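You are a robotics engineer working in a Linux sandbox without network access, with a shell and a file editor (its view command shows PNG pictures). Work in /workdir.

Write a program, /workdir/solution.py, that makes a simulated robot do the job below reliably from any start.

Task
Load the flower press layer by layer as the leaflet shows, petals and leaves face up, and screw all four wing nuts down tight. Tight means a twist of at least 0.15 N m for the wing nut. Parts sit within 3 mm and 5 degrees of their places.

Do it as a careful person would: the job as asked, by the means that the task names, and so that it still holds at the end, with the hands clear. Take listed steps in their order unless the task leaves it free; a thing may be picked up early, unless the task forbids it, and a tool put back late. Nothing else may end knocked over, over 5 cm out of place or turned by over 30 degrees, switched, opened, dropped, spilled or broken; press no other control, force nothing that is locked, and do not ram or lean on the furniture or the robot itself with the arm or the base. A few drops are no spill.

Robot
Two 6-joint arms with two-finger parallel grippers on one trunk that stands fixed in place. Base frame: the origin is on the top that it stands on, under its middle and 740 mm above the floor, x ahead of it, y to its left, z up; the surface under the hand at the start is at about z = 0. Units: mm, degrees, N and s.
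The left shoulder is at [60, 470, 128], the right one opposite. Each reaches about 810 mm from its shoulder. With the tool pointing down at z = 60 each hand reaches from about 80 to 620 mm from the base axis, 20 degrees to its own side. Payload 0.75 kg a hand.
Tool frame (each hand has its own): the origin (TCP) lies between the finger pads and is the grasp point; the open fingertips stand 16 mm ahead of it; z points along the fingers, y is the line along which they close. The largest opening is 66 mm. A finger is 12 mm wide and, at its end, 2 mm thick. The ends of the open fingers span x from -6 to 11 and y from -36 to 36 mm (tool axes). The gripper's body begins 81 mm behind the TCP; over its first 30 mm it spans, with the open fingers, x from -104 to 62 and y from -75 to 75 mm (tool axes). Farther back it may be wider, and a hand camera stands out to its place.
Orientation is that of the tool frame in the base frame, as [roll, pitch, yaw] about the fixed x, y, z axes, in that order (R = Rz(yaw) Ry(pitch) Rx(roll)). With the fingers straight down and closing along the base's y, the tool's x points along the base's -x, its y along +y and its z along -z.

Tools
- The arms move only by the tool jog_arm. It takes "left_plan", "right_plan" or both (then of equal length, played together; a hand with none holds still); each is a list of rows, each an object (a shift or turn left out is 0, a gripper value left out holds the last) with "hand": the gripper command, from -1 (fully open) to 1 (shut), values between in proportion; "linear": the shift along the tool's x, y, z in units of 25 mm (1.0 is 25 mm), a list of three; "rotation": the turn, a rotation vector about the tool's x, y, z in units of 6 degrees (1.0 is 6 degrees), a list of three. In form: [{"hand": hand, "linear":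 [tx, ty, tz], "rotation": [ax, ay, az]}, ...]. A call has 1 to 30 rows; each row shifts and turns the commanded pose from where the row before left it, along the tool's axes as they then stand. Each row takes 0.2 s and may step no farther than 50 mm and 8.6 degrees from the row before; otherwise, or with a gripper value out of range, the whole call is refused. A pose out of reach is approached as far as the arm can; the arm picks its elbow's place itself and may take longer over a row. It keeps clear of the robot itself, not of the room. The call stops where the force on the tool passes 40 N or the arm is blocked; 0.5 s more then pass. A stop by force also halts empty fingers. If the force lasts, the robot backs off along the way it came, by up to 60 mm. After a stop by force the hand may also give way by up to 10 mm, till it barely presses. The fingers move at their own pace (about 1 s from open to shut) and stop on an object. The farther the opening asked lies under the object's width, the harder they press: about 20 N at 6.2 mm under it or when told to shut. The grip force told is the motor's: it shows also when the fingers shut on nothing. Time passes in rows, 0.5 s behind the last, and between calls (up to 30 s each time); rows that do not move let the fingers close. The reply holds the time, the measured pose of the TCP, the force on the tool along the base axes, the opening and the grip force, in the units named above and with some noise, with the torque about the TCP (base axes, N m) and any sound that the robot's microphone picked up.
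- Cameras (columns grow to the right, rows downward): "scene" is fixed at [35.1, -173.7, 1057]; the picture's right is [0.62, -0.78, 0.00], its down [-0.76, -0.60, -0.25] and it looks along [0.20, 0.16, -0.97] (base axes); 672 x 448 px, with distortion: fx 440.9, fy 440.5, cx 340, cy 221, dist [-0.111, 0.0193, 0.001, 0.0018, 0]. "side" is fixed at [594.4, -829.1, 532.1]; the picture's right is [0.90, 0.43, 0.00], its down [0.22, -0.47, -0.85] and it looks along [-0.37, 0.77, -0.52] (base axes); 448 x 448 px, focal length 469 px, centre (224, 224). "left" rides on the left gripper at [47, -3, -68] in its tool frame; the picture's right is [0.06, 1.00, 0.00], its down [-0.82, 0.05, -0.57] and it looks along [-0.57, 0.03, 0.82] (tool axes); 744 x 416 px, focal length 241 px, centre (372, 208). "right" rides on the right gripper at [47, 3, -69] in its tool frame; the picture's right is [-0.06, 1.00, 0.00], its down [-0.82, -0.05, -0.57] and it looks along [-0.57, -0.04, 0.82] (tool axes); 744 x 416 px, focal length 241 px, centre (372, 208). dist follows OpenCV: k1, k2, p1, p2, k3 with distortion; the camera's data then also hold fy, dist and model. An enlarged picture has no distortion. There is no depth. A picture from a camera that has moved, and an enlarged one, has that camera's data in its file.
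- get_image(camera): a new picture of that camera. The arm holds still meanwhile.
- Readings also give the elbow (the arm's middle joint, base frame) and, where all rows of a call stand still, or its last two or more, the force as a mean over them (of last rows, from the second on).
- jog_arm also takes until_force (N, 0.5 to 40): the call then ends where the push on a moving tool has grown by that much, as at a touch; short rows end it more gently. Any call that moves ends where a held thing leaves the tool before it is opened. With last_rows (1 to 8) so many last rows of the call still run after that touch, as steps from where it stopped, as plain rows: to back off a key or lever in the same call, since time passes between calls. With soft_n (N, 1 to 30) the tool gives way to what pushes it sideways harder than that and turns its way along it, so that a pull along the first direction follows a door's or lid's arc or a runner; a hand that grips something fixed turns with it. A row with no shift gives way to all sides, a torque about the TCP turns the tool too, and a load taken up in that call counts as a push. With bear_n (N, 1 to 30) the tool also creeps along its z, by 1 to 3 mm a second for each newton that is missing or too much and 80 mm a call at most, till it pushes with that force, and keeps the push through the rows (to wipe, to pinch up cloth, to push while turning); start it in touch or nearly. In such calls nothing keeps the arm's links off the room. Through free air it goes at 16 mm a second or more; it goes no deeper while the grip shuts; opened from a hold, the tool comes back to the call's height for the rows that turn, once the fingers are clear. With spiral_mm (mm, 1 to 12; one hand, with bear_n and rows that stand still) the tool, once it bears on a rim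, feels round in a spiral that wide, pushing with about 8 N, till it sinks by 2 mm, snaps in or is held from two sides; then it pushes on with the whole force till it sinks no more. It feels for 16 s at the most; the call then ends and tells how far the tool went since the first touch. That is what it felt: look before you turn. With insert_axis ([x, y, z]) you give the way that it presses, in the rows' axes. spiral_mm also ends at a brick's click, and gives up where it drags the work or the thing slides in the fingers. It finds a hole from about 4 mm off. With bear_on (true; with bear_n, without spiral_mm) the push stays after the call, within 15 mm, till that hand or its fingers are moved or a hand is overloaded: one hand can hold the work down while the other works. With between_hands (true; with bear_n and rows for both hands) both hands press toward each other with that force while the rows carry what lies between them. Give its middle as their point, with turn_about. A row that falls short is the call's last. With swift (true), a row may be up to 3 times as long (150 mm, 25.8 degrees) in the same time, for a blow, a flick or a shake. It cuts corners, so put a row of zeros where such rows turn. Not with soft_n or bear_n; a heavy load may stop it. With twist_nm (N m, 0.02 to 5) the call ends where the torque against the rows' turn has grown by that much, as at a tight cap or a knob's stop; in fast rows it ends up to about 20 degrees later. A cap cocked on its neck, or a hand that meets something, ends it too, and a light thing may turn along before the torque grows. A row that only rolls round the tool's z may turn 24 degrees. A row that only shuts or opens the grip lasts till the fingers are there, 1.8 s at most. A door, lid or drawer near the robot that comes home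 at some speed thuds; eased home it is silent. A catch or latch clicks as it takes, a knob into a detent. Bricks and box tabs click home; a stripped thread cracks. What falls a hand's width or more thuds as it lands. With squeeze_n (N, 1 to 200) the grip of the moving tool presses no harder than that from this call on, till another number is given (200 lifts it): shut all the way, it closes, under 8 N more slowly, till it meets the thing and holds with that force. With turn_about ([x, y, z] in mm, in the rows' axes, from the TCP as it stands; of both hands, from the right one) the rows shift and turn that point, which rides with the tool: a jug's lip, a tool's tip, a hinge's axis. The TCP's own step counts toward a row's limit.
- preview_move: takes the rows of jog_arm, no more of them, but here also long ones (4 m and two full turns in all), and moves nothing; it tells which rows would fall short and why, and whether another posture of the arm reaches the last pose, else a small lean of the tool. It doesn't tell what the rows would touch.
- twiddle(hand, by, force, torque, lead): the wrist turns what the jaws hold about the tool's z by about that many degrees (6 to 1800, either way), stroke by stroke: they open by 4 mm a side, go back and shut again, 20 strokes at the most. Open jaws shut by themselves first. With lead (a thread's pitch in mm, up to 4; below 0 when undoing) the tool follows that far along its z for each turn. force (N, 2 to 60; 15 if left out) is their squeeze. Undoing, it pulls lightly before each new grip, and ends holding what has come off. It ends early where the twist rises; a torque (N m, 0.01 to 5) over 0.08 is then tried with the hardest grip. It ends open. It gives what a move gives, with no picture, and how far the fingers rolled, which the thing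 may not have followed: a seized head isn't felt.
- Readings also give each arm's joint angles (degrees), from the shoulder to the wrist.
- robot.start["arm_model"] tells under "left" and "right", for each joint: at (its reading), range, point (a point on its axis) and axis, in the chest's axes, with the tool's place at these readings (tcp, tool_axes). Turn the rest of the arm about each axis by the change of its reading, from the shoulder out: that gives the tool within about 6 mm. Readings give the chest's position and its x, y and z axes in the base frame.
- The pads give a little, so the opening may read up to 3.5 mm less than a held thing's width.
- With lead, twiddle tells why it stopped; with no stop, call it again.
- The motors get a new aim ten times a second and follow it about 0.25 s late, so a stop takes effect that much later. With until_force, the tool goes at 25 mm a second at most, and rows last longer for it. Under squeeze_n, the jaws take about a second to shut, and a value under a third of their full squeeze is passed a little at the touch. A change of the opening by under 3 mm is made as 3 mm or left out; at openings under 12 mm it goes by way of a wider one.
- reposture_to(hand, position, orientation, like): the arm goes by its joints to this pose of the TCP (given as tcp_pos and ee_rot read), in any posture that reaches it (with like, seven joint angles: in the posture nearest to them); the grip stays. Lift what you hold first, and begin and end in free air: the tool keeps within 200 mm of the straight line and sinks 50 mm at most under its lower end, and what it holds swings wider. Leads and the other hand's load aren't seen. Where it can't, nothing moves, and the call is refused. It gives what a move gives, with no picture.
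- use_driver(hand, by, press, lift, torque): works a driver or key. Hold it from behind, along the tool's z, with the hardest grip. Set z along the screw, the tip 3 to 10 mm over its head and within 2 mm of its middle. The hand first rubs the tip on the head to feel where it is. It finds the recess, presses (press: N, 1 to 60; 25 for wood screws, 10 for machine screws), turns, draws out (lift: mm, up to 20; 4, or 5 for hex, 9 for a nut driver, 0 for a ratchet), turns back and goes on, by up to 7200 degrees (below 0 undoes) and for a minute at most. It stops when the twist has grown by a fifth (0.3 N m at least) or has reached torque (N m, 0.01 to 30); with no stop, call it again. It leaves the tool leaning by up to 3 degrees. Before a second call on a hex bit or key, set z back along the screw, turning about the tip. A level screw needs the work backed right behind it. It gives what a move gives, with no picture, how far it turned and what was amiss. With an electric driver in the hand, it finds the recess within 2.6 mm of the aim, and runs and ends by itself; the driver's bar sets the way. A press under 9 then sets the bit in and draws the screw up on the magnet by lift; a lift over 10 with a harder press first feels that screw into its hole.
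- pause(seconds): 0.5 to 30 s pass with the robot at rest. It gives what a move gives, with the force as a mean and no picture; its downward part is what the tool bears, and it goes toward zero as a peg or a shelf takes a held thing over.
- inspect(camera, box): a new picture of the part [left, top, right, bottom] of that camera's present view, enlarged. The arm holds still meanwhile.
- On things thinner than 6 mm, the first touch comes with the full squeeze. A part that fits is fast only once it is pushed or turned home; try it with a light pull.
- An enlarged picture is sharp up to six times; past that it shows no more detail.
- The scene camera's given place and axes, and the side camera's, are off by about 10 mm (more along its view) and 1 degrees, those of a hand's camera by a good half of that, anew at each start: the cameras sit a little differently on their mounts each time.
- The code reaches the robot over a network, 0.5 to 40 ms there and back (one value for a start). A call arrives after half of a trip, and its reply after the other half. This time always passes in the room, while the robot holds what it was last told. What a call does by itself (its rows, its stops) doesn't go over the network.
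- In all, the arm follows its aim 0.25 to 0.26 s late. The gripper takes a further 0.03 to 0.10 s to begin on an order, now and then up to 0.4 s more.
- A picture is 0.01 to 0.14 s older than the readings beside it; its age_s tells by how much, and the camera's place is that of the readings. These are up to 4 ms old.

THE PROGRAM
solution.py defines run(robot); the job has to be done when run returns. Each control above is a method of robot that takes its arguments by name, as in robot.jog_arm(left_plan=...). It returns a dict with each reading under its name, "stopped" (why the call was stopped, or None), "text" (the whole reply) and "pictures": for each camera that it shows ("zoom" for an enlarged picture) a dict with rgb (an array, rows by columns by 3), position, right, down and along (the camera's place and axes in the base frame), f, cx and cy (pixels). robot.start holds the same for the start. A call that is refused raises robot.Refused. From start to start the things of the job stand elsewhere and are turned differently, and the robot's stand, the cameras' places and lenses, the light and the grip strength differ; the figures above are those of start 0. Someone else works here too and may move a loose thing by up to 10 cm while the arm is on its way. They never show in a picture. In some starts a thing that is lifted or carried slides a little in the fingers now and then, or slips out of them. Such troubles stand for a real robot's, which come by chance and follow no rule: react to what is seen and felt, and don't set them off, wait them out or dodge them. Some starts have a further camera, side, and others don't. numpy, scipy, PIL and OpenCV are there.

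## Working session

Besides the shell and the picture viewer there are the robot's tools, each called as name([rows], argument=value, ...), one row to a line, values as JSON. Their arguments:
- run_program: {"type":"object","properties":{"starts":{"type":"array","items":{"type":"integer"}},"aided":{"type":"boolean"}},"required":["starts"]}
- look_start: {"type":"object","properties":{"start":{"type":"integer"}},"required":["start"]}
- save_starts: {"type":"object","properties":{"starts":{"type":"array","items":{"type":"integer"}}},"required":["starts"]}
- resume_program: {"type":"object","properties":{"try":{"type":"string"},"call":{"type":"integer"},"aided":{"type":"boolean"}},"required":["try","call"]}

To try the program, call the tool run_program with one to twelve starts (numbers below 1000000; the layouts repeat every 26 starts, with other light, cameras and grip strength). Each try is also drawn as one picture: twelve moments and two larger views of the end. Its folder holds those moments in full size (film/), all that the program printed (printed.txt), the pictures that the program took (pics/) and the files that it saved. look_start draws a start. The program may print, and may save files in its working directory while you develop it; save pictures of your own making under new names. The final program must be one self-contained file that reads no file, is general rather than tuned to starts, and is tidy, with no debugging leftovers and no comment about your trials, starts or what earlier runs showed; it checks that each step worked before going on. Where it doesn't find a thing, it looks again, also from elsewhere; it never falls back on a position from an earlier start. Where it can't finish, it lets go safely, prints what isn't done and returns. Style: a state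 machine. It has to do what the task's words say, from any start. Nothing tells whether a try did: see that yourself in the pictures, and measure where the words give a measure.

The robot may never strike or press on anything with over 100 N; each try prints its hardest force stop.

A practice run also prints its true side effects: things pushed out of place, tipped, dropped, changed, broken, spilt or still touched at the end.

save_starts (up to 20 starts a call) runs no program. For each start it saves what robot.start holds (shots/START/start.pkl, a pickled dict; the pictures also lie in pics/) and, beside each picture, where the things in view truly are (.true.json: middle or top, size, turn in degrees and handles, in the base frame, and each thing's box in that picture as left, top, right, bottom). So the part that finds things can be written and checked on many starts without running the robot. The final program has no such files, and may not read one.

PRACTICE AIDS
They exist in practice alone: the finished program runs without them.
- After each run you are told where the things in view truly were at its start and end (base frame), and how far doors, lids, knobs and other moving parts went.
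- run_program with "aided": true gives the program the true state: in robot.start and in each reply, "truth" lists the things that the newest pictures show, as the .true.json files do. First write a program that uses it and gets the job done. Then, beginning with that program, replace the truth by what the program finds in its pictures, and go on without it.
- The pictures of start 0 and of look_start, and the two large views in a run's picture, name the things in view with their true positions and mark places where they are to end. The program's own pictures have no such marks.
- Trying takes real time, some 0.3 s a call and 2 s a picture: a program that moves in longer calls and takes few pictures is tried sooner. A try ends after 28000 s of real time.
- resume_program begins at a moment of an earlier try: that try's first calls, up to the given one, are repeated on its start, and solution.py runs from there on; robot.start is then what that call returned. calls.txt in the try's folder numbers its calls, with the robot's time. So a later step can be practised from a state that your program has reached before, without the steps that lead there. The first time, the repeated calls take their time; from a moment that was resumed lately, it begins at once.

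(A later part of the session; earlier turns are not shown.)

run_program(starts=[0,1,2,3,4,5,7,12,15,22,23,25], aided=true)

```text
start 0: the program ran to its end; ended at 451 s after 296 calls; force stops 0; side effects: none; picture: runs/036_start0/film.png
truly, at the start (base frame, mm): press base middle [299.0, -99.0, 37.0], turned -4.0 degrees; press card middle [181.0, 56.0, 18.0], turned 9.0 degrees; blotter middle [338.0, 177.0, 17.0], turned 9.0 degrees; press card middle [165.0, 144.0, 18.0], turned 11.0 degrees; blotter middle [305.0, 354.0, 17.0], turned 12.0 degrees; press card middle [148.0, 233.0, 18.0], turned 12.0 degrees; blotter middle [354.0, 88.0, 17.0], turned 12.0 degrees; press card middle [132.0, 321.0, 18.0], turned 9.0 degrees; press pad middle [321.0, 265.0, 19.0], turned 11.0 degrees; top board middle [465.0, -259.0, 19.0], turned -82.0 degrees; collar middle [464.0, -47.0, 5.0], turned -123.0 degrees; collar middle [186.0, -185.0, 5.0], turned -80.0 degrees; collar middle [292.0, -318.0, 5.0], turned -16.0 degrees; collar middle [274.0, -276.0, 5.0], turned -7.0 degrees; wing nut middle [129.0, -61.0, 7.0], turned 88.0 degrees; wing nut middle [191.0, -244.0, 7.0], turned -99.0 degrees
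truly, at the end (base frame, mm): press base middle [289.0, -100.0, 37.0], turned 23.0 degrees; press card middle [181.0, 56.0, 18.0], turned 9.0 degrees; blotter middle [338.0, 177.0, 17.0], turned 9.0 degrees; press card middle [165.0, 144.0, 18.0], turned 11.0 degrees; blotter middle [305.0, 354.0, 17.0], turned 12.0 degrees; press card middle [148.0, 233.0, 18.0], turned 12.0 degrees; blotter middle [354.0, 88.0, 17.0], turned 12.0 degrees; press card middle [132.0, 321.0, 18.0], turned 9.0 degrees; press pad middle [321.0, 265.0, 19.0], turned 11.0 degrees; top board middle [465.0, -259.0, 19.0], turned -82.0 degrees; collar middle [464.0, -47.0, 5.0], turned -123.0 degrees; collar middle [186.0, -185.0, 5.0], turned -80.0 degrees; collar middle [292.0, -318.0, 5.0], turned -16.0 degrees; collar middle [274.0, -276.0, 5.0], turned -7.0 degrees; wing nut middle [129.0, -61.0, 7.0], turned 88.0 degrees; wing nut middle [191.0, -244.0, 7.0], turned -99.0 degrees
[68] MOVE_PRESS: stopped in row 13 (right hand): the held thing left the tool; the commanded pose is now the measured one
[112] MOVE_PRESS: stopped in row 13 (right hand): the held thing left the tool; the commanded pose is now the measured one
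[157] MOVE_PRESS: stopped in row 13 (right hand): the held thing left the tool; the commanded pose is now the measured one
[198] MOVE_PRESS: stopped in row 13 (right hand): the held thing left the tool; the commanded pose is now the measured one
[241] MOVE_PRESS: stopped in row 12 (right hand): the held thing left the tool; the commanded pose is now the measured one
stop at SIGHT_PRESS 296 450.8
calls 296 time 450.8

start 1: the program ran to its end; ended at 440 s after 301 calls; force stops 0; side effects: none; picture: runs/036_start1/film.png
truly, at the start (base frame, mm): press base middle [395.0, -29.0, 37.0], turned 19.0 degrees; press card middle [262.0, 114.0, 18.0], turned 1.0 degrees; blotter middle [434.0, 212.0, 17.0], turned 1.0 degrees; press card middle [258.0, 204.0, 18.0], turned 3.0 degrees; blotter middle [426.0, 392.0, 17.0], turned 4.0 degrees; press card middle [254.0, 293.0, 18.0], turned 4.0 degrees; blotter middle [438.0, 122.0, 17.0], turned 4.0 degrees; press card middle [250.0, 383.0, 18.0], turned 1.0 degrees; press pad middle [430.0, 302.0, 19.0], turned 3.0 degrees; top board middle [453.0, -173.0, 19.0], turned -6.0 degrees; collar middle [196.0, -58.0, 5.0], turned 78.0 degrees; collar middle [225.0, -109.0, 5.0], turned 68.0 degrees; collar middle [334.0, -150.0, 5.0], turned 116.0 degrees; collar middle [200.0, -364.0, 5.0], turned -113.0 degrees; wing nut middle [178.0, -125.0, 7.0], turned -161.0 degrees; wing nut middle [335.0, -209.0, 7.0], turned -30.0 degrees
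truly, at the end (base frame, mm): press base middle [381.0, -33.0, 37.0], turned 25.0 degrees; press card middle [262.0, 114.0, 18.0], turned 1.0 degrees; blotter middle [434.0, 212.0, 17.0], turned 1.0 degrees; press card middle [258.0, 204.0, 18.0], turned 3.0 degrees; blotter middle [426.0, 392.0, 17.0], turned 4.0 degrees; press card middle [254.0, 293.0, 18.0], turned 4.0 degrees; blotter middle [438.0, 122.0, 17.0], turned 4.0 degrees; press card middle [250.0, 383.0, 18.0], turned 1.0 degrees; press pad middle [430.0, 302.0, 19.0], turned 3.0 degrees; top board middle [453.0, -173.0, 19.0], turned -6.0 degrees; collar middle [137.0, -66.0, 5.0], turned 78.0 degrees; collar middle [225.0, -109.0, 5.0], turned 68.0 degrees; collar middle [334.0, -150.0, 5.0], turned 116.0 degrees; collar middle [200.0, -364.0, 5.0], turned -113.0 degrees; wing nut middle [178.0, -125.0, 7.0], turned -161.0 degrees; wing nut middle [335.0, -209.0, 7.0], turned -30.0 degrees
[85] MOVE_PRESS: stopped in row 13 (right hand): the held thing left the tool; the commanded pose is now the measured one
[126] MOVE_PRESS: stopped in row 15 (right hand): the held thing left the tool; the commanded pose is now the measured one
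[166] MOVE_PRESS: stopped in row 13 (right hand): the held thing left the tool; the commanded pose is now the measured one
[205] MOVE_PRESS: stopped in row 12 (right hand): the held thing left the tool; the commanded pose is now the measured one
[245] MOVE_PRESS: stopped in row 13 (right hand): the held thing left the tool; the commanded pose is now the measured one
stop at SIGHT_PRESS 301 440.1
calls 301 time 440.1

start 2: the program ran to its end; ended at 420 s after 244 calls; force stops 0; side effects: none; picture: runs/036_start2/film.png
truly, at the start (base frame, mm): press base middle [304.0, 70.0, 37.0], turned -169.0 degrees; press card middle [243.0, 240.0, 18.0], turned -8.0 degrees; blotter middle [428.0, 308.0, 17.0], turned -8.0 degrees; press card middle [254.0, 329.0, 18.0], turned -7.0 degrees; blotter middle [450.0, 487.0, 17.0], turned -5.0 degrees; press card middle [265.0, 419.0, 18.0], turned -5.0 degrees; blotter middle [418.0, 219.0, 17.0], turned -5.0 degrees; press card middle [276.0, 508.0, 18.0], turned -8.0 degrees; press pad middle [439.0, 397.0, 19.0], turned -7.0 degrees; top board middle [425.0, -143.0, 19.0], turned 145.0 degrees; collar middle [187.0, -258.0, 5.0], turned 115.0 degrees; collar middle [476.0, -27.0, 5.0], turned 87.0 degrees; collar middle [328.0, -366.0, 5.0], turned 156.0 degrees; collar middle [70.0, -188.0, 5.0], turned -84.0 degrees; wing nut middle [113.0, -12.0, 7.0], turned -163.0 degrees; wing nut middle [287.0, -109.0, 7.0], turned 163.0 degrees
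truly, at the end (base frame, mm): press base middle [242.0, -32.0, 37.0], turned -132.0 degrees; press card middle [243.0, 240.0, 18.0], turned -8.0 degrees; blotter middle [428.0, 308.0, 17.0], turned -8.0 degrees; press card middle [254.0, 329.0, 18.0], turned -7.0 degrees; blotter middle [450.0, 487.0, 17.0], turned -5.0 degrees; press card middle [265.0, 419.0, 18.0], turned -5.0 degrees; blotter middle [418.0, 219.0, 17.0], turned -5.0 degrees; press card middle [276.0, 508.0, 18.0], turned -8.0 degrees; press pad middle [439.0, 397.0, 19.0], turned -7.0 degrees; top board middle [425.0, -143.0, 19.0], turned 145.0 degrees; collar middle [187.0, -258.0, 5.0], turned 115.0 degrees; collar middle [476.0, -27.0, 5.0], turned 87.0 degrees; collar middle [328.0, -366.0, 5.0], turned 156.0 degrees; collar middle [70.0, -188.0, 5.0], turned -84.0 degrees; wing nut middle [113.0, -12.0, 7.0], turned -163.0 degrees; wing nut middle [287.0, -109.0, 7.0], turned 163.0 degrees
[93] MOVE_PRESS: stopped in row 16 (left hand): the held thing left the tool; the commanded pose is now the measured one
[116] MOVE_PRESS: stopped in row 17 (left hand): the held thing left the tool; the commanded pose is now the measured one
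[143] MOVE_PRESS: stopped in row 16 (left hand): the held thing left the tool; the commanded pose is now the measured one
[171] MOVE_PRESS: stopped in row 18 (right hand): the held thing left the tool; the commanded pose is now the measured one
[213] MOVE_PRESS: stopped in row 15 (right hand): the held thing left the tool; the commanded pose is now the measured one
stop at SIGHT_PRESS 244 420.4
calls 244 time 420.4

start 3: the program ran to its end; ended at 416 s after 236 calls; force stops 0; side effects: none; picture: runs/036_start3/film.png
truly, at the start (base frame, mm): press base middle [374.0, -107.0, 37.0], turned 107.0 degrees; press card middle [187.0, 94.0, 18.0], turned -10.0 degrees; blotter middle [374.0, 157.0, 17.0], turned -10.0 degrees; press card middle [200.0, 183.0, 18.0], turned -9.0 degrees; blotter middle [401.0, 335.0, 17.0], turned -7.0 degrees; press card middle [213.0, 272.0, 18.0], turned -7.0 degrees; blotter middle [361.0, 68.0, 17.0], turned -7.0 degrees; press card middle [227.0, 361.0, 18.0], turned -10.0 degrees; press pad middle [388.0, 246.0, 19.0], turned -9.0 degrees; top board middle [453.0, -347.0, 19.0], turned 162.0 degrees; collar middle [488.0, -90.0, 5.0], turned 101.0 degrees; collar middle [276.0, -132.0, 5.0], turned -32.0 degrees; collar middle [167.0, -192.0, 5.0], turned 78.0 degrees; collar middle [148.0, -149.0, 5.0], turned 5.0 degrees; wing nut middle [213.0, -257.0, 7.0], turned 65.0 degrees; wing nut middle [261.0, -193.0, 7.0], turned 161.0 degrees
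truly, at the end (base frame, mm): press base middle [290.0, -63.0, 37.0], turned 148.0 degrees; press card middle [187.0, 94.0, 18.0], turned -10.0 degrees; blotter middle [374.0, 157.0, 17.0], turned -10.0 degrees; press card middle [200.0, 183.0, 18.0], turned -9.0 degrees; blotter middle [401.0, 335.0, 17.0], turned -7.0 degrees; press card middle [213.0, 272.0, 18.0], turned -7.0 degrees; blotter middle [361.0, 68.0, 17.0], turned -7.0 degrees; press card middle [227.0, 361.0, 18.0], turned -10.0 degrees; press pad middle [388.0, 246.0, 19.0], turned -9.0 degrees; top board middle [453.0, -347.0, 19.0], turned 162.0 degrees; collar middle [488.0, -90.0, 5.0], turned 101.0 degrees; collar middle [340.0, -214.0, 5.0], turned -30.0 degrees; collar middle [167.0, -192.0, 5.0], turned 78.0 degrees; collar middle [148.0, -149.0, 5.0], turned 5.0 degrees; wing nut middle [213.0, -257.0, 7.0], turned 65.0 degrees; wing nut middle [261.0, -193.0, 7.0], turned 161.0 degrees
[65] MOVE_PRESS: stopped in row 18 (right hand): the held thing left the tool; the commanded pose is now the measured one
[106] MOVE_PRESS: stopped in row 18 (right hand): the held thing left the tool; the commanded pose is now the measured one
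stop at SIGHT_PRESS 236 416.3
calls 236 time 416.3

start 4: the program ran to its end; ended at 509 s after 276 calls; force stops 0; side effects: none; picture: runs/036_start4/film.png
truly, at the start (base frame, mm): press base middle [336.0, 77.0, 37.0], turned 159.0 degrees; press card middle [256.0, 234.0, 18.0], turned 1.0 degrees; blotter middle [427.0, 332.0, 17.0], turned 1.0 degrees; press card middle [251.0, 324.0, 18.0], turned 3.0 degrees; blotter middle [419.0, 512.0, 17.0], turned 4.0 degrees; press card middle [247.0, 414.0, 18.0], turned 4.0 degrees; blotter middle [431.0, 242.0, 17.0], turned 4.0 degrees; press card middle [243.0, 504.0, 18.0], turned 1.0 degrees; press pad middle [423.0, 422.0, 19.0], turned 3.0 degrees; top board middle [448.0, -100.0, 19.0], turned 106.0 degrees; collar middle [162.0, 166.0, 5.0], turned -81.0 degrees; collar middle [282.0, -87.0, 5.0], turned 96.0 degrees; collar middle [87.0, -199.0, 5.0], turned -6.0 degrees; collar middle [364.0, -218.0, 5.0], turned -79.0 degrees; wing nut middle [73.0, -39.0, 7.0], turned -145.0 degrees; wing nut middle [308.0, -129.0, 7.0], turned 87.0 degrees
truly, at the end (base frame, mm): press base middle [309.0, 24.0, 37.0], turned -150.0 degrees; press card middle [256.0, 234.0, 18.0], turned 1.0 degrees; blotter middle [427.0, 332.0, 17.0], turned 1.0 degrees; press card middle [251.0, 324.0, 18.0], turned 3.0 degrees; blotter middle [419.0, 512.0, 17.0], turned 4.0 degrees; press card middle [247.0, 414.0, 18.0], turned 4.0 degrees; blotter middle [431.0, 242.0, 17.0], turned 4.0 degrees; press card middle [243.0, 504.0, 18.0], turned 1.0 degrees; press pad middle [423.0, 422.0, 19.0], turned 3.0 degrees; top board middle [448.0, -100.0, 19.0], turned 106.0 degrees; collar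 middle [162.0, 166.0, 5.0], turned -81.0 degrees; collar middle [270.0, -186.0, 5.0], turned 96.0 degrees; collar middle [87.0, -199.0, 5.0], turned -6.0 degrees; collar middle [364.0, -218.0, 5.0], turned -79.0 degrees; wing nut middle [73.0, -39.0, 7.0], turned -145.0 degrees; wing nut middle [308.0, -129.0, 7.0], turned 87.0 degrees
[95] MOVE_PRESS: stopped in row 13 (left hand): the held thing left the tool; the commanded pose is now the measured one
[142] MOVE_PRESS: stopped in row 13 (left hand): the held thing left the tool; the commanded pose is now the measured one
[169] MOVE_PRESS: stopped in row 13 (left hand): the held thing left the tool; the commanded pose is now the measured one
[199] MOVE_PRESS: stopped in row 11 (right hand): the held thing left the tool; the commanded pose is now the measured one
[244] MOVE_PRESS: stopped in row 10 (right hand): the held thing left the tool; the commanded pose is now the measured one
stop at SIGHT_PRESS 276 508.7
calls 276 time 508.7

start 5: the program ran to its end; ended at 517 s after 332 calls; force stops 0; side effects: none; picture: runs/036_start5/film.png
truly, at the start (base frame, mm): press base middle [443.0, -244.0, 37.0], turned 3.0 degrees; press card middle [193.0, 207.0, 18.0], turned -16.0 degrees; blotter middle [386.0, 249.0, 17.0], turned -16.0 degrees; press card middle [216.0, 294.0, 18.0], turned -15.0 degrees; blotter middle [432.0, 423.0, 17.0], turned -13.0 degrees; press card middle [239.0, 381.0, 18.0], turned -13.0 degrees; blotter middle [363.0, 162.0, 17.0], turned -13.0 degrees; press card middle [262.0, 468.0, 18.0], turned -16.0 degrees; press pad middle [409.0, 336.0, 19.0], turned -15.0 degrees; top board middle [429.0, -409.0, 19.0], turned -156.0 degrees; collar middle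 [417.0, -157.0, 5.0], turned -44.0 degrees; collar middle [274.0, 35.0, 5.0], turned -128.0 degrees; collar middle [350.0, 2.0, 5.0], turned -132.0 degrees; collar middle [293.0, -238.0, 5.0], turned 154.0 degrees; wing nut middle [415.0, -94.0, 7.0], turned 150.0 degrees; wing nut middle [273.0, -196.0, 7.0], turned -178.0 degrees
truly, at the end (base frame, mm): press base middle [427.0, -238.0, 37.0], turned 51.0 degrees; press card middle [193.0, 207.0, 18.0], turned -16.0 degrees; blotter middle [386.0, 249.0, 17.0], turned -16.0 degrees; press card middle [216.0, 294.0, 18.0], turned -15.0 degrees; blotter middle [432.0, 423.0, 17.0], turned -13.0 degrees; press card middle [239.0, 381.0, 18.0], turned -13.0 degrees; blotter middle [363.0, 162.0, 17.0], turned -13.0 degrees; press card middle [262.0, 468.0, 18.0], turned -16.0 degrees; press pad middle [409.0, 336.0, 19.0], turned -15.0 degrees; top board middle [429.0, -409.0, 19.0], turned -156.0 degrees; collar middle [306.0, -308.0, 5.0], turned -44.0 degrees; collar middle [274.0, 35.0, 5.0], turned -128.0 degrees; collar middle [350.0, 2.0, 5.0], turned -132.0 degrees; collar middle [293.0, -238.0, 5.0], turned 154.0 degrees; wing nut middle [190.0, -146.0, 7.0], turned 91.0 degrees; wing nut middle [217.0, -259.0, 10.0], turned -168.0 degrees
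[107] MOVE_PRESS: stopped in row 16 (right hand): the held thing left the tool; the commanded pose is now the measured one
[149] MOVE_PRESS: stopped in row 16 (right hand): the held thing left the tool; the commanded pose is now the measured one
[189] MOVE_PRESS: stopped in row 15 (right hand): the held thing left the tool; the commanded pose is now the measured one
[246] MOVE_PRESS: stopped in row 16 (right hand): the held thing left the tool; the commanded pose is now the measured one
[285] MOVE_PRESS: stopped in row 14 (right hand): the held thing left the tool; the commanded pose is now the measured one
[318] CALIBRATE: the views of the base do not agree
[324] CALIBRATE: the views of the base do not agree
[330] CALIBRATE: the views of the base do not agree
Not done: the card is not laid; the pink blotter is not laid; the card is not laid; the green blotter is not laid; the card is not laid; the white blotter is not laid; the card is not laid; the pad is not laid; the top board is not laid; 4 collars are not on; 4 wing nuts are not tight
calls 332 time 516.6

start 7: the program ran to its end; ended at 466 s after 284 calls; force stops 0; side effects: none; picture: runs/036_start7/film.png
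truly, at the start (base frame, mm): press base middle [127.0, -61.0, 37.0], turned 102.0 degrees; press card middle [252.0, 125.0, 18.0], turned 2.0 degrees; blotter middle [422.0, 225.0, 17.0], turned 2.0 degrees; press card middle [246.0, 215.0, 18.0], turned 4.0 degrees; blotter middle [411.0, 405.0, 17.0], turned 5.0 degrees; press card middle [240.0, 304.0, 18.0], turned 5.0 degrees; blotter middle [427.0, 136.0, 17.0], turned 5.0 degrees; press card middle [235.0, 394.0, 18.0], turned 2.0 degrees; press pad middle [416.0, 315.0, 19.0], turned 4.0 degrees; top board middle [435.0, -305.0, 19.0], turned -127.0 degrees; collar middle [270.0, -387.0, 5.0], turned 34.0 degrees; collar middle [265.0, -440.0, 5.0], turned -133.0 degrees; collar middle [305.0, -120.0, 5.0], turned 145.0 degrees; collar middle [455.0, -117.0, 5.0], turned 174.0 degrees; wing nut middle [151.0, -217.0, 7.0], turned 41.0 degrees; wing nut middle [233.0, -246.0, 7.0], turned 21.0 degrees
truly, at the end (base frame, mm): press base middle [171.0, -68.0, 37.0], turned 47.0 degrees; press card middle [252.0, 125.0, 18.0], turned 2.0 degrees; blotter middle [422.0, 225.0, 17.0], turned 2.0 degrees; press card middle [246.0, 215.0, 18.0], turned 4.0 degrees; blotter middle [411.0, 405.0, 17.0], turned 5.0 degrees; press card middle [240.0, 304.0, 18.0], turned 5.0 degrees; blotter middle [427.0, 136.0, 17.0], turned 5.0 degrees; press card middle [235.0, 394.0, 18.0], turned 2.0 degrees; press pad middle [416.0, 315.0, 19.0], turned 4.0 degrees; top board middle [435.0, -305.0, 19.0], turned -127.0 degrees; collar middle [270.0, -387.0, 5.0], turned 34.0 degrees; collar middle [265.0, -440.0, 5.0], turned -133.0 degrees; collar middle [305.0, -120.0, 5.0], turned 145.0 degrees; collar middle [455.0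, -117.0, 5.0], turned 174.0 degrees; wing nut middle [151.0, -217.0, 7.0], turned 41.0 degrees; wing nut middle [233.0, -246.0, 7.0], turned 21.0 degrees
[102] MOVE_PRESS: stopped in row 13 (right hand): the held thing left the tool; the commanded pose is now the measured one
[142] MOVE_PRESS: stopped in row 10 (right hand): the held thing left the tool; the commanded pose is now the measured one
[222] MOVE_PRESS: stopped in row 8 (right hand): the held thing left the tool; the commanded pose is now the measured one
stop at SIGHT_PRESS 284 465.5
calls 284 time 465.5

start 12: the program ran to its end; ended at 511 s after 333 calls; force stops 0; side effects: none; picture: runs/036_start12/film.png
truly, at the start (base frame, mm): press base middle [313.0, 31.0, 37.0], turned 121.0 degrees; press card middle [254.0, 213.0, 18.0], turned -5.0 degrees; blotter middle [436.0, 290.0, 17.0], turned -5.0 degrees; press card middle [260.0, 302.0, 18.0], turned -4.0 degrees; blotter middle [448.0, 470.0, 17.0], turned -2.0 degrees; press card middle [266.0, 392.0, 18.0], turned -2.0 degrees; blotter middle [430.0, 201.0, 17.0], turned -2.0 degrees; press card middle [273.0, 482.0, 18.0], turned -5.0 degrees; press pad middle [442.0, 380.0, 19.0], turned -4.0 degrees; top board middle [385.0, -265.0, 19.0], turned -29.0 degrees; collar middle [104.0, -349.0, 5.0], turned 179.0 degrees; collar middle [284.0, -117.0, 5.0], turned 112.0 degrees; collar middle [80.0, -145.0, 5.0], turned 129.0 degrees; collar middle [207.0, -230.0, 5.0], turned 131.0 degrees; wing nut middle [88.0, -11.0, 7.0], turned -42.0 degrees; wing nut middle [338.0, -152.0, 7.0], turned 141.0 degrees
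truly, at the end (base frame, mm): press base middle [276.0, -18.0, 37.0], turned 67.0 degrees; press card middle [254.0, 213.0, 18.0], turned -5.0 degrees; blotter middle [436.0, 290.0, 17.0], turned -5.0 degrees; press card middle [260.0, 302.0, 18.0], turned -4.0 degrees; blotter middle [448.0, 470.0, 17.0], turned -2.0 degrees; press card middle [266.0, 392.0, 18.0], turned -2.0 degrees; blotter middle [430.0, 201.0, 17.0], turned -2.0 degrees; press card middle [273.0, 482.0, 18.0], turned -5.0 degrees; press pad middle [442.0, 380.0, 19.0], turned -4.0 degrees; top board middle [385.0, -265.0, 19.0], turned -29.0 degrees; collar middle [104.0, -349.0, 5.0], turned 179.0 degrees; collar middle [158.0, -194.0, 5.0], turned 112.0 degrees; collar middle [80.0, -145.0, 5.0], turned 129.0 degrees; collar middle [207.0, -230.0, 5.0], turned 131.0 degrees; wing nut middle [88.0, -11.0, 7.0], turned -42.0 degrees; wing nut middle [338.0, -152.0, 7.0], turned 141.0 degrees
[85] MOVE_PRESS: the collar is not where it was
[125] MOVE_PRESS: stopped in row 12 (right hand): the held thing left the tool; the commanded pose is now the measured one
[165] MOVE_PRESS: stopped in row 11 (right hand): the held thing left the tool; the commanded pose is now the measured one
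[222] MOVE_PRESS: stopped in row 11 (right hand): the held thing left the tool; the commanded pose is now the measured one
[264] MOVE_PRESS: stopped in row 11 (right hand): the held thing left the tool; the commanded pose is now the measured one
[302] MOVE_PRESS: stopped in row 11 (right hand): the held thing left the tool; the commanded pose is now the measured one
stop at SIGHT_PRESS 333 511.0
calls 333 time 511.0

start 15: the program ran to its end; ended at 323 s after 246 calls; force stops 0; side effects: none; picture: runs/036_start15/film.png
truly, at the start (base frame, mm): press base middle [411.0, -154.0, 37.0], turned 95.0 degrees; press card middle [200.0, 48.0, 18.0], turned -5.0 degrees; blotter middle [380.0, 128.0, 17.0], turned -5.0 degrees; press card middle [205.0, 138.0, 18.0], turned -3.0 degrees; blotter middle [391.0, 308.0, 17.0], turned -2.0 degrees; press card middle [210.0, 228.0, 18.0], turned -2.0 degrees; blotter middle [375.0, 38.0, 17.0], turned -2.0 degrees; press card middle [215.0, 318.0, 18.0], turned -5.0 degrees; press pad middle [386.0, 218.0, 19.0], turned -3.0 degrees; top board middle [475.0, -406.0, 19.0], turned -98.0 degrees; collar middle [333.0, -262.0, 5.0], turned 67.0 degrees; collar middle [128.0, -277.0, 5.0], turned -75.0 degrees; collar middle [487.0, -159.0, 5.0], turned -147.0 degrees; collar middle [273.0, -32.0, 5.0], turned -78.0 degrees; wing nut middle [324.0, -187.0, 7.0], turned -16.0 degrees; wing nut middle [225.0, -261.0, 7.0], turned 178.0 degrees
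truly, at the end (base frame, mm): press base middle [411.0, -154.0, 37.0], turned 95.0 degrees; press card middle [200.0, 48.0, 18.0], turned -5.0 degrees; blotter middle [380.0, 128.0, 17.0], turned -5.0 degrees; press card middle [205.0, 138.0, 18.0], turned -3.0 degrees; blotter middle [391.0, 308.0, 17.0], turned -2.0 degrees; press card middle [210.0, 228.0, 18.0], turned -2.0 degrees; blotter middle [375.0, 38.0, 17.0], turned -2.0 degrees; press card middle [215.0, 318.0, 18.0], turned -5.0 degrees; press pad middle [386.0, 218.0, 19.0], turned -3.0 degrees; top board middle [475.0, -406.0, 19.0], turned -98.0 degrees; collar middle [333.0, -262.0, 5.0], turned 67.0 degrees; collar middle [128.0, -277.0, 5.0], turned -75.0 degrees; collar middle [487.0, -159.0, 5.0], turned -147.0 degrees; collar middle [133.0, -159.0, 5.0], turned -77.0 degrees; wing nut middle [324.0, -187.0, 7.0], turned -16.0 degrees; wing nut middle [225.0, -261.0, 7.0], turned 178.0 degrees
[28] CALIBRATE: the right arm cannot reach [ 372. -157.  178.]
[72] MOVE_PRESS: there is no room for the hand
[102] MOVE_PRESS: there is no room for the hand
[131] MOVE_PRESS: there is no room for the hand
[159] MOVE_PRESS: there is no room for the hand
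[187] MOVE_PRESS: there is no room for the hand
[216] MOVE_PRESS: there is no room for the hand
[244] MOVE_PRESS: there is no room for the hand
Not done: the card is not laid; the pink blotter is not laid; the card is not laid; the green blotter is not laid; the card is not laid; the white blotter is not laid; the card is not laid; the pad is not laid; the top board is not laid; 4 collars are not on; 4 wing nuts are not tight
calls 246 time 322.6

start 22: the program ran to its end; ended at 516 s after 329 calls; force stops 0; side effects: none; picture: runs/036_start22/film.png
truly, at the start (base frame, mm): press base middle [315.0, -135.0, 37.0], turned 98.0 degrees; press card middle [184.0, 19.0, 18.0], turned -7.0 degrees; blotter middle [368.0, 93.0, 17.0], turned -7.0 degrees; press card middle [192.0, 108.0, 18.0], turned -5.0 degrees; blotter middle [384.0, 272.0, 17.0], turned -4.0 degrees; press card middle [201.0, 198.0, 18.0], turned -4.0 degrees; blotter middle [360.0, 3.0, 17.0], turned -4.0 degrees; press card middle [209.0, 288.0, 18.0], turned -7.0 degrees; press pad middle [376.0, 182.0, 19.0], turned -5.0 degrees; top board middle [400.0, -334.0, 19.0], turned 109.0 degrees; collar middle [410.0, -75.0, 5.0], turned 53.0 degrees; collar middle [282.0, -439.0, 5.0], turned 118.0 degrees; collar middle [284.0, -301.0, 5.0], turned 148.0 degrees; collar middle [441.0, -165.0, 5.0], turned -4.0 degrees; wing nut middle [179.0, -80.0, 7.0], turned -156.0 degrees; wing nut middle [154.0, -215.0, 7.0], turned 166.0 degrees
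truly, at the end (base frame, mm): press base middle [248.0, -135.0, 37.0], turned 157.0 degrees; press card middle [184.0, 19.0, 18.0], turned -7.0 degrees; blotter middle [368.0, 93.0, 17.0], turned -7.0 degrees; press card middle [192.0, 108.0, 18.0], turned -5.0 degrees; blotter middle [384.0, 272.0, 17.0], turned -4.0 degrees; press card middle [201.0, 198.0, 18.0], turned -4.0 degrees; blotter middle [360.0, 3.0, 17.0], turned -4.0 degrees; press card middle [209.0, 288.0, 18.0], turned -7.0 degrees; press pad middle [376.0, 182.0, 19.0], turned -5.0 degrees; top board middle [400.0, -334.0, 19.0], turned 109.0 degrees; collar middle [410.0, -75.0, 5.0], turned 53.0 degrees; collar middle [282.0, -439.0, 5.0], turned 118.0 degrees; collar middle [284.0, -301.0, 5.0], turned 148.0 degrees; collar middle [441.0, -165.0, 5.0], turned -4.0 degrees; wing nut middle [358.0, -463.0, 10.0], turned 159.0 degrees; wing nut middle [154.0, -215.0, 7.0], turned 166.0 degrees
[103] MOVE_PRESS: stopped in row 15 (right hand): the held thing left the tool; the commanded pose is now the measured one
[150] MOVE_PRESS: stopped in row 11 (right hand): the held thing left the tool; the commanded pose is now the measured one
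[193] MOVE_PRESS: stopped in row 11 (right hand): the held thing left the tool; the commanded pose is now the measured one
[234] MOVE_PRESS: stopped in row 12 (right hand): the held thing left the tool; the commanded pose is now the measured one
[273] MOVE_PRESS: stopped in row 12 (right hand): the held thing left the tool; the commanded pose is now the measured one
stop at SIGHT_PRESS 329 516.1
calls 329 time 516.1

start 23: the program ran to its end; ended at 512 s after 337 calls; force stops 0; side effects: none; picture: runs/036_start23/film.png
truly, at the start (base frame, mm): press base middle [431.0, -151.0, 37.0], turned -119.0 degrees; press card middle [226.0, 128.0, 18.0], turned -6.0 degrees; blotter middle [409.0, 203.0, 17.0], turned -6.0 degrees; press card middle [234.0, 217.0, 18.0], turned -5.0 degrees; blotter middle [424.0, 382.0, 17.0], turned -3.0 degrees; press card middle [241.0, 307.0, 18.0], turned -3.0 degrees; blotter middle [401.0, 113.0, 17.0], turned -3.0 degrees; press card middle [248.0, 397.0, 18.0], turned -6.0 degrees; press pad middle [416.0, 293.0, 19.0], turned -5.0 degrees; top board middle [398.0, -323.0, 19.0], turned 159.0 degrees; collar middle [282.0, -121.0, 5.0], turned 152.0 degrees; collar middle [374.0, 35.0, 5.0], turned -56.0 degrees; collar middle [359.0, -499.0, 5.0], turned 147.0 degrees; collar middle [126.0, -295.0, 5.0], turned 161.0 degrees; wing nut middle [226.0, -114.0, 7.0], turned 29.0 degrees; wing nut middle [171.0, -140.0, 7.0], turned 4.0 degrees
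truly, at the end (base frame, mm): press base middle [392.0, -124.0, 37.0], turned -178.0 degrees; press card middle [226.0, 128.0, 18.0], turned -6.0 degrees; blotter middle [409.0, 203.0, 17.0], turned -6.0 degrees; press card middle [234.0, 217.0, 18.0], turned -5.0 degrees; blotter middle [424.0, 382.0, 17.0], turned -3.0 degrees; press card middle [241.0, 307.0, 18.0], turned -3.0 degrees; blotter middle [401.0, 113.0, 17.0], turned -3.0 degrees; press card middle [248.0, 397.0, 18.0], turned -6.0 degrees; press pad middle [416.0, 293.0, 19.0], turned -5.0 degrees; top board middle [398.0, -323.0, 19.0], turned 159.0 degrees; collar middle [246.0, -206.0, 5.0], turned 152.0 degrees; collar middle [374.0, 35.0, 5.0], turned -56.0 degrees; collar middle [359.0, -499.0, 5.0], turned 147.0 degrees; collar middle [126.0, -295.0, 5.0], turned 161.0 degrees; wing nut middle [196.0, -125.0, 7.0], turned 41.0 degrees; wing nut middle [171.0, -140.0, 7.0], turned 4.0 degrees
[84] MOVE_PRESS: stopped in row 15 (right hand): the held thing left the tool; the commanded pose is now the measured one
[122] MOVE_PRESS: stopped in row 15 (right hand): the held thing left the tool; the commanded pose is now the measured one
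[163] MOVE_PRESS: stopped in row 16 (right hand): the held thing left the tool; the commanded pose is now the measured one
[203] MOVE_PRESS: stopped in row 16 (right hand): the held thing left the tool; the commanded pose is now the measured one
[243] MOVE_PRESS: the wing nut is not in the fingers as it should be
[284] MOVE_PRESS: stopped in row 17 (right hand): the held thing left the tool; the commanded pose is now the measured one
stop at SIGHT_PRESS 337 512.0
calls 337 time 512.0

start 25: the program ran to its end; ended at 503 s after 297 calls; force stops 0; side effects: none; picture: runs/036_start25/film.png
truly, at the start (base frame, mm): press base middle [395.0, 65.0, 37.0], turned 9.0 degrees; press card middle [252.0, 230.0, 18.0], turned -3.0 degrees; blotter middle [430.0, 316.0, 17.0], turned -3.0 degrees; press card middle [254.0, 320.0, 18.0], turned -1.0 degrees; blotter middle [434.0, 496.0, 17.0], turned 0.0 degrees; press card middle [256.0, 410.0, 18.0], turned 0.0 degrees; blotter middle [428.0, 226.0, 17.0], turned 0.0 degrees; press card middle [258.0, 500.0, 18.0], turned -3.0 degrees; press pad middle [432.0, 406.0, 19.0], turned -1.0 degrees; top board middle [404.0, -238.0, 19.0], turned 172.0 degrees; collar middle [265.0, -396.0, 5.0], turned 28.0 degrees; collar middle [454.0, -100.0, 5.0], turned 102.0 degrees; collar middle [248.0, 37.0, 5.0], turned -106.0 degrees; collar middle [501.0, -66.0, 5.0], turned -14.0 degrees; wing nut middle [221.0, -48.0, 7.0], turned 108.0 degrees; wing nut middle [314.0, -53.0, 7.0], turned 129.0 degrees
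truly, at the end (base frame, mm): press base middle [324.0, -1.0, 37.0], turned 52.0 degrees; press card middle [252.0, 230.0, 18.0], turned -3.0 degrees; blotter middle [430.0, 316.0, 17.0], turned -3.0 degrees; press card middle [254.0, 320.0, 18.0], turned -1.0 degrees; blotter middle [434.0, 496.0, 17.0], turned 0.0 degrees; press card middle [256.0, 410.0, 18.0], turned 0.0 degrees; blotter middle [428.0, 226.0, 17.0], turned 0.0 degrees; press card middle [258.0, 500.0, 18.0], turned -3.0 degrees; press pad middle [432.0, 406.0, 19.0], turned -1.0 degrees; top board middle [404.0, -238.0, 19.0], turned 172.0 degrees; collar middle [265.0, -396.0, 5.0], turned 28.0 degrees; collar middle [454.0, -100.0, 5.0], turned 102.0 degrees; collar middle [253.0, -253.0, 5.0], turned -107.0 degrees; collar middle [501.0, -66.0, 5.0], turned -14.0 degrees; wing nut middle [230.0, -187.0, 6.0], turned 104.0 degrees; wing nut middle [270.0, -309.0, 7.0], turned 118.0 degrees
[147] MOVE_PRESS: stopped in row 15 (left hand): the held thing left the tool; the commanded pose is now the measured one
[171] MOVE_PRESS: stopped in row 14 (left hand): the held thing left the tool; the commanded pose is now the measured one
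[195] MOVE_PRESS: stopped in row 16 (left hand): the held thing left the tool; the commanded pose is now the measured one
[220] MOVE_PRESS: stopped in row 15 (right hand): the held thing left the tool; the commanded pose is now the measured one
[263] MOVE_PRESS: stopped in row 14 (right hand): the held thing left the tool; the commanded pose is now the measured one
stop at SIGHT_PRESS 297 503.4
calls 297 time 503.4
```

```bash
cd /workdir; sed -n '64,69p' runs/036_start0/log.txt | cut -c1-190; sed -n '104,108p' runs/036_start5/log.txt | cut -c1-190; grep 'MOVE_PRESS\|SURVEY' runs/036_start0/trace.txt | cut -c1-100 | head -5; grep -A8 '=== drag' runs/014_start0/printed.txt | cut -c1-250
```

```text
64 get_image 118.2 right 0 {}      
65 get_image 118.2 right 0 {}      
66 jog_arm 120.6 right 9 {} [364.0, -99.6, 41.4] [51.0, 29.6, 0.0, 83.6, -1.0, 65.8, 52.6] [0.7, 1.6, 3.4] [-0.15, 0.12, 0.01] 66.0 0.2
67 jog_arm 122.0 right 1 {'squeeze_n': 200} [363.9, -99.7, 41.3] [51.0, 29.6, 0.0, 83.6, -1.0, 65.8, 52.7] [1.9, 2.4, 5.9] [-0.15, 0.24, -0.01] 61.2 19.6
68 jog_arm 125.3 right 14 {} [340.5, -69.6, 38.5] [55.3, 31.4, 0.0, 81.2, -0.9, 66.0, 70.4] [6.2, 10.0, 1.1] [-0.13, 0.1, 0.06] 0.0 11.2 stopped in row 13 (right hand): the held thing left t
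69 jog_arm 126.6 right 1 {} [340.1, -71.3, 38.2] [55.3, 31.3, 0.0, 81.3, -1.1, 66.5, 70.7] [1.3, 1.7, 0.3] [0.21, -0.02, -0.07] 42.0 0.0
104 get_image 187.8 right 0 {}      
105 jog_arm 190.5 right 10 {} [509.2, -236.0, 42.6] [29.3, 34.3, 0.0, 75.3, -4.8, 68.9, 24.4] [1.9, 0.6, 3.9] [-0.17, 0.17, 0.02] 66.1 0.1 head pan, tilt: [5.5, 61.5]
106 jog_arm 191.9 right 1 {'squeeze_n': 200} [509.2, -236.1, 41.9] [29.2, 34.3, 0.0, 75.4, -4.7, 68.8, 24.4] [-3.8, -2.2, 5.1] [0.27, -0.04, -0.01] 61.2 25.7 head pan, tilt: [5.5, 61.5]
107 jog_arm 196.2 right 30 {} [468.0, -211.6, 37.1] [34.1, 30.6, 0.0, 82.9, -4.7, 65.5, 41.2] [-1.4, -1.8, -0.4] [0.17, -0.13, -0.01] 0.0 20.4 head pan, tilt: [5.5, 61.5] stopped in row 16 (
108 jog_arm 198.0 right 1 {} [468.0, -211.6, 37.2] [34.1, 30.6, 0.0, 82.9, -4.7, 65.5, 41.2] [-1.8, -1.7, -0.3] [0.12, -0.11, 0.02] 41.8 0.1 head pan, tilt: [5.5, 61.5]
[30 63s] == SURVEY right L0 C0 N0 (291.6 -97.5 0.0 y-4.1 t0.0)
[55 99s] == MOVE_PRESS right L0 C0 N0 (291.6 -97.5 0.0 y-4.1 t0.0)
[75 134s] == SURVEY right L0 C0 N0 (289.9 -104.5 0.0 y-1.1 t0.0)
[99 161s] == MOVE_PRESS right L0 C0 N0 (289.9 -104.5 0.0 y-1.1 t0.0)
[119 195s] == SURVEY right L0 C0 N0 (289.3 -102.2 0.0 y4.1 t0.0)
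=== drag
   settle 3 [0.4 0.2 0.9] lag [-0.2  0.3 -0.2 -0.1  0.5 -0. ]
down           t=43.0 p [237.1 -93.8  53.2] aim [237.5 -94.5  55. ] F [0.7 0.2 3.4] M [-17.  13.  -5.] gap 66.0 grip 0.0 []
shut           t=44.5 p [237.2 -93.9  52.9] aim [237.5 -94.5  55. ] F [0.2 3.3 5.6] M [-29.   4.   0.] gap 61.2 grip 19.8 []
   STOP stopped in row 8 (right hand): the held thing left the tool; the commanded pose is now the measured one
dragged        t=46.9 p [218.6 -77.6  50.9] aim [218.6 -77.6  50.9] F [-1.5 -3.3  0.5] M [11. -3.  0.] gap 2.0 grip 19.7 []
   pic 1 scene [('press base', [295.0, -77.0, 37.0], -25.0, 0, [0.0, 73.0])]
open           t=48.4 p [218.6 -77.5  51. ] aim [218.6 -77.6  50.9] F [-1.  -3.3  0.9] M [ 3.  1. -6.] gap 65.8 grip 0.0 []
   pic 2 scene [('press base', [295.0, -77.0, 37.0], -25.0, 0, [0.0, 73.0])]
```

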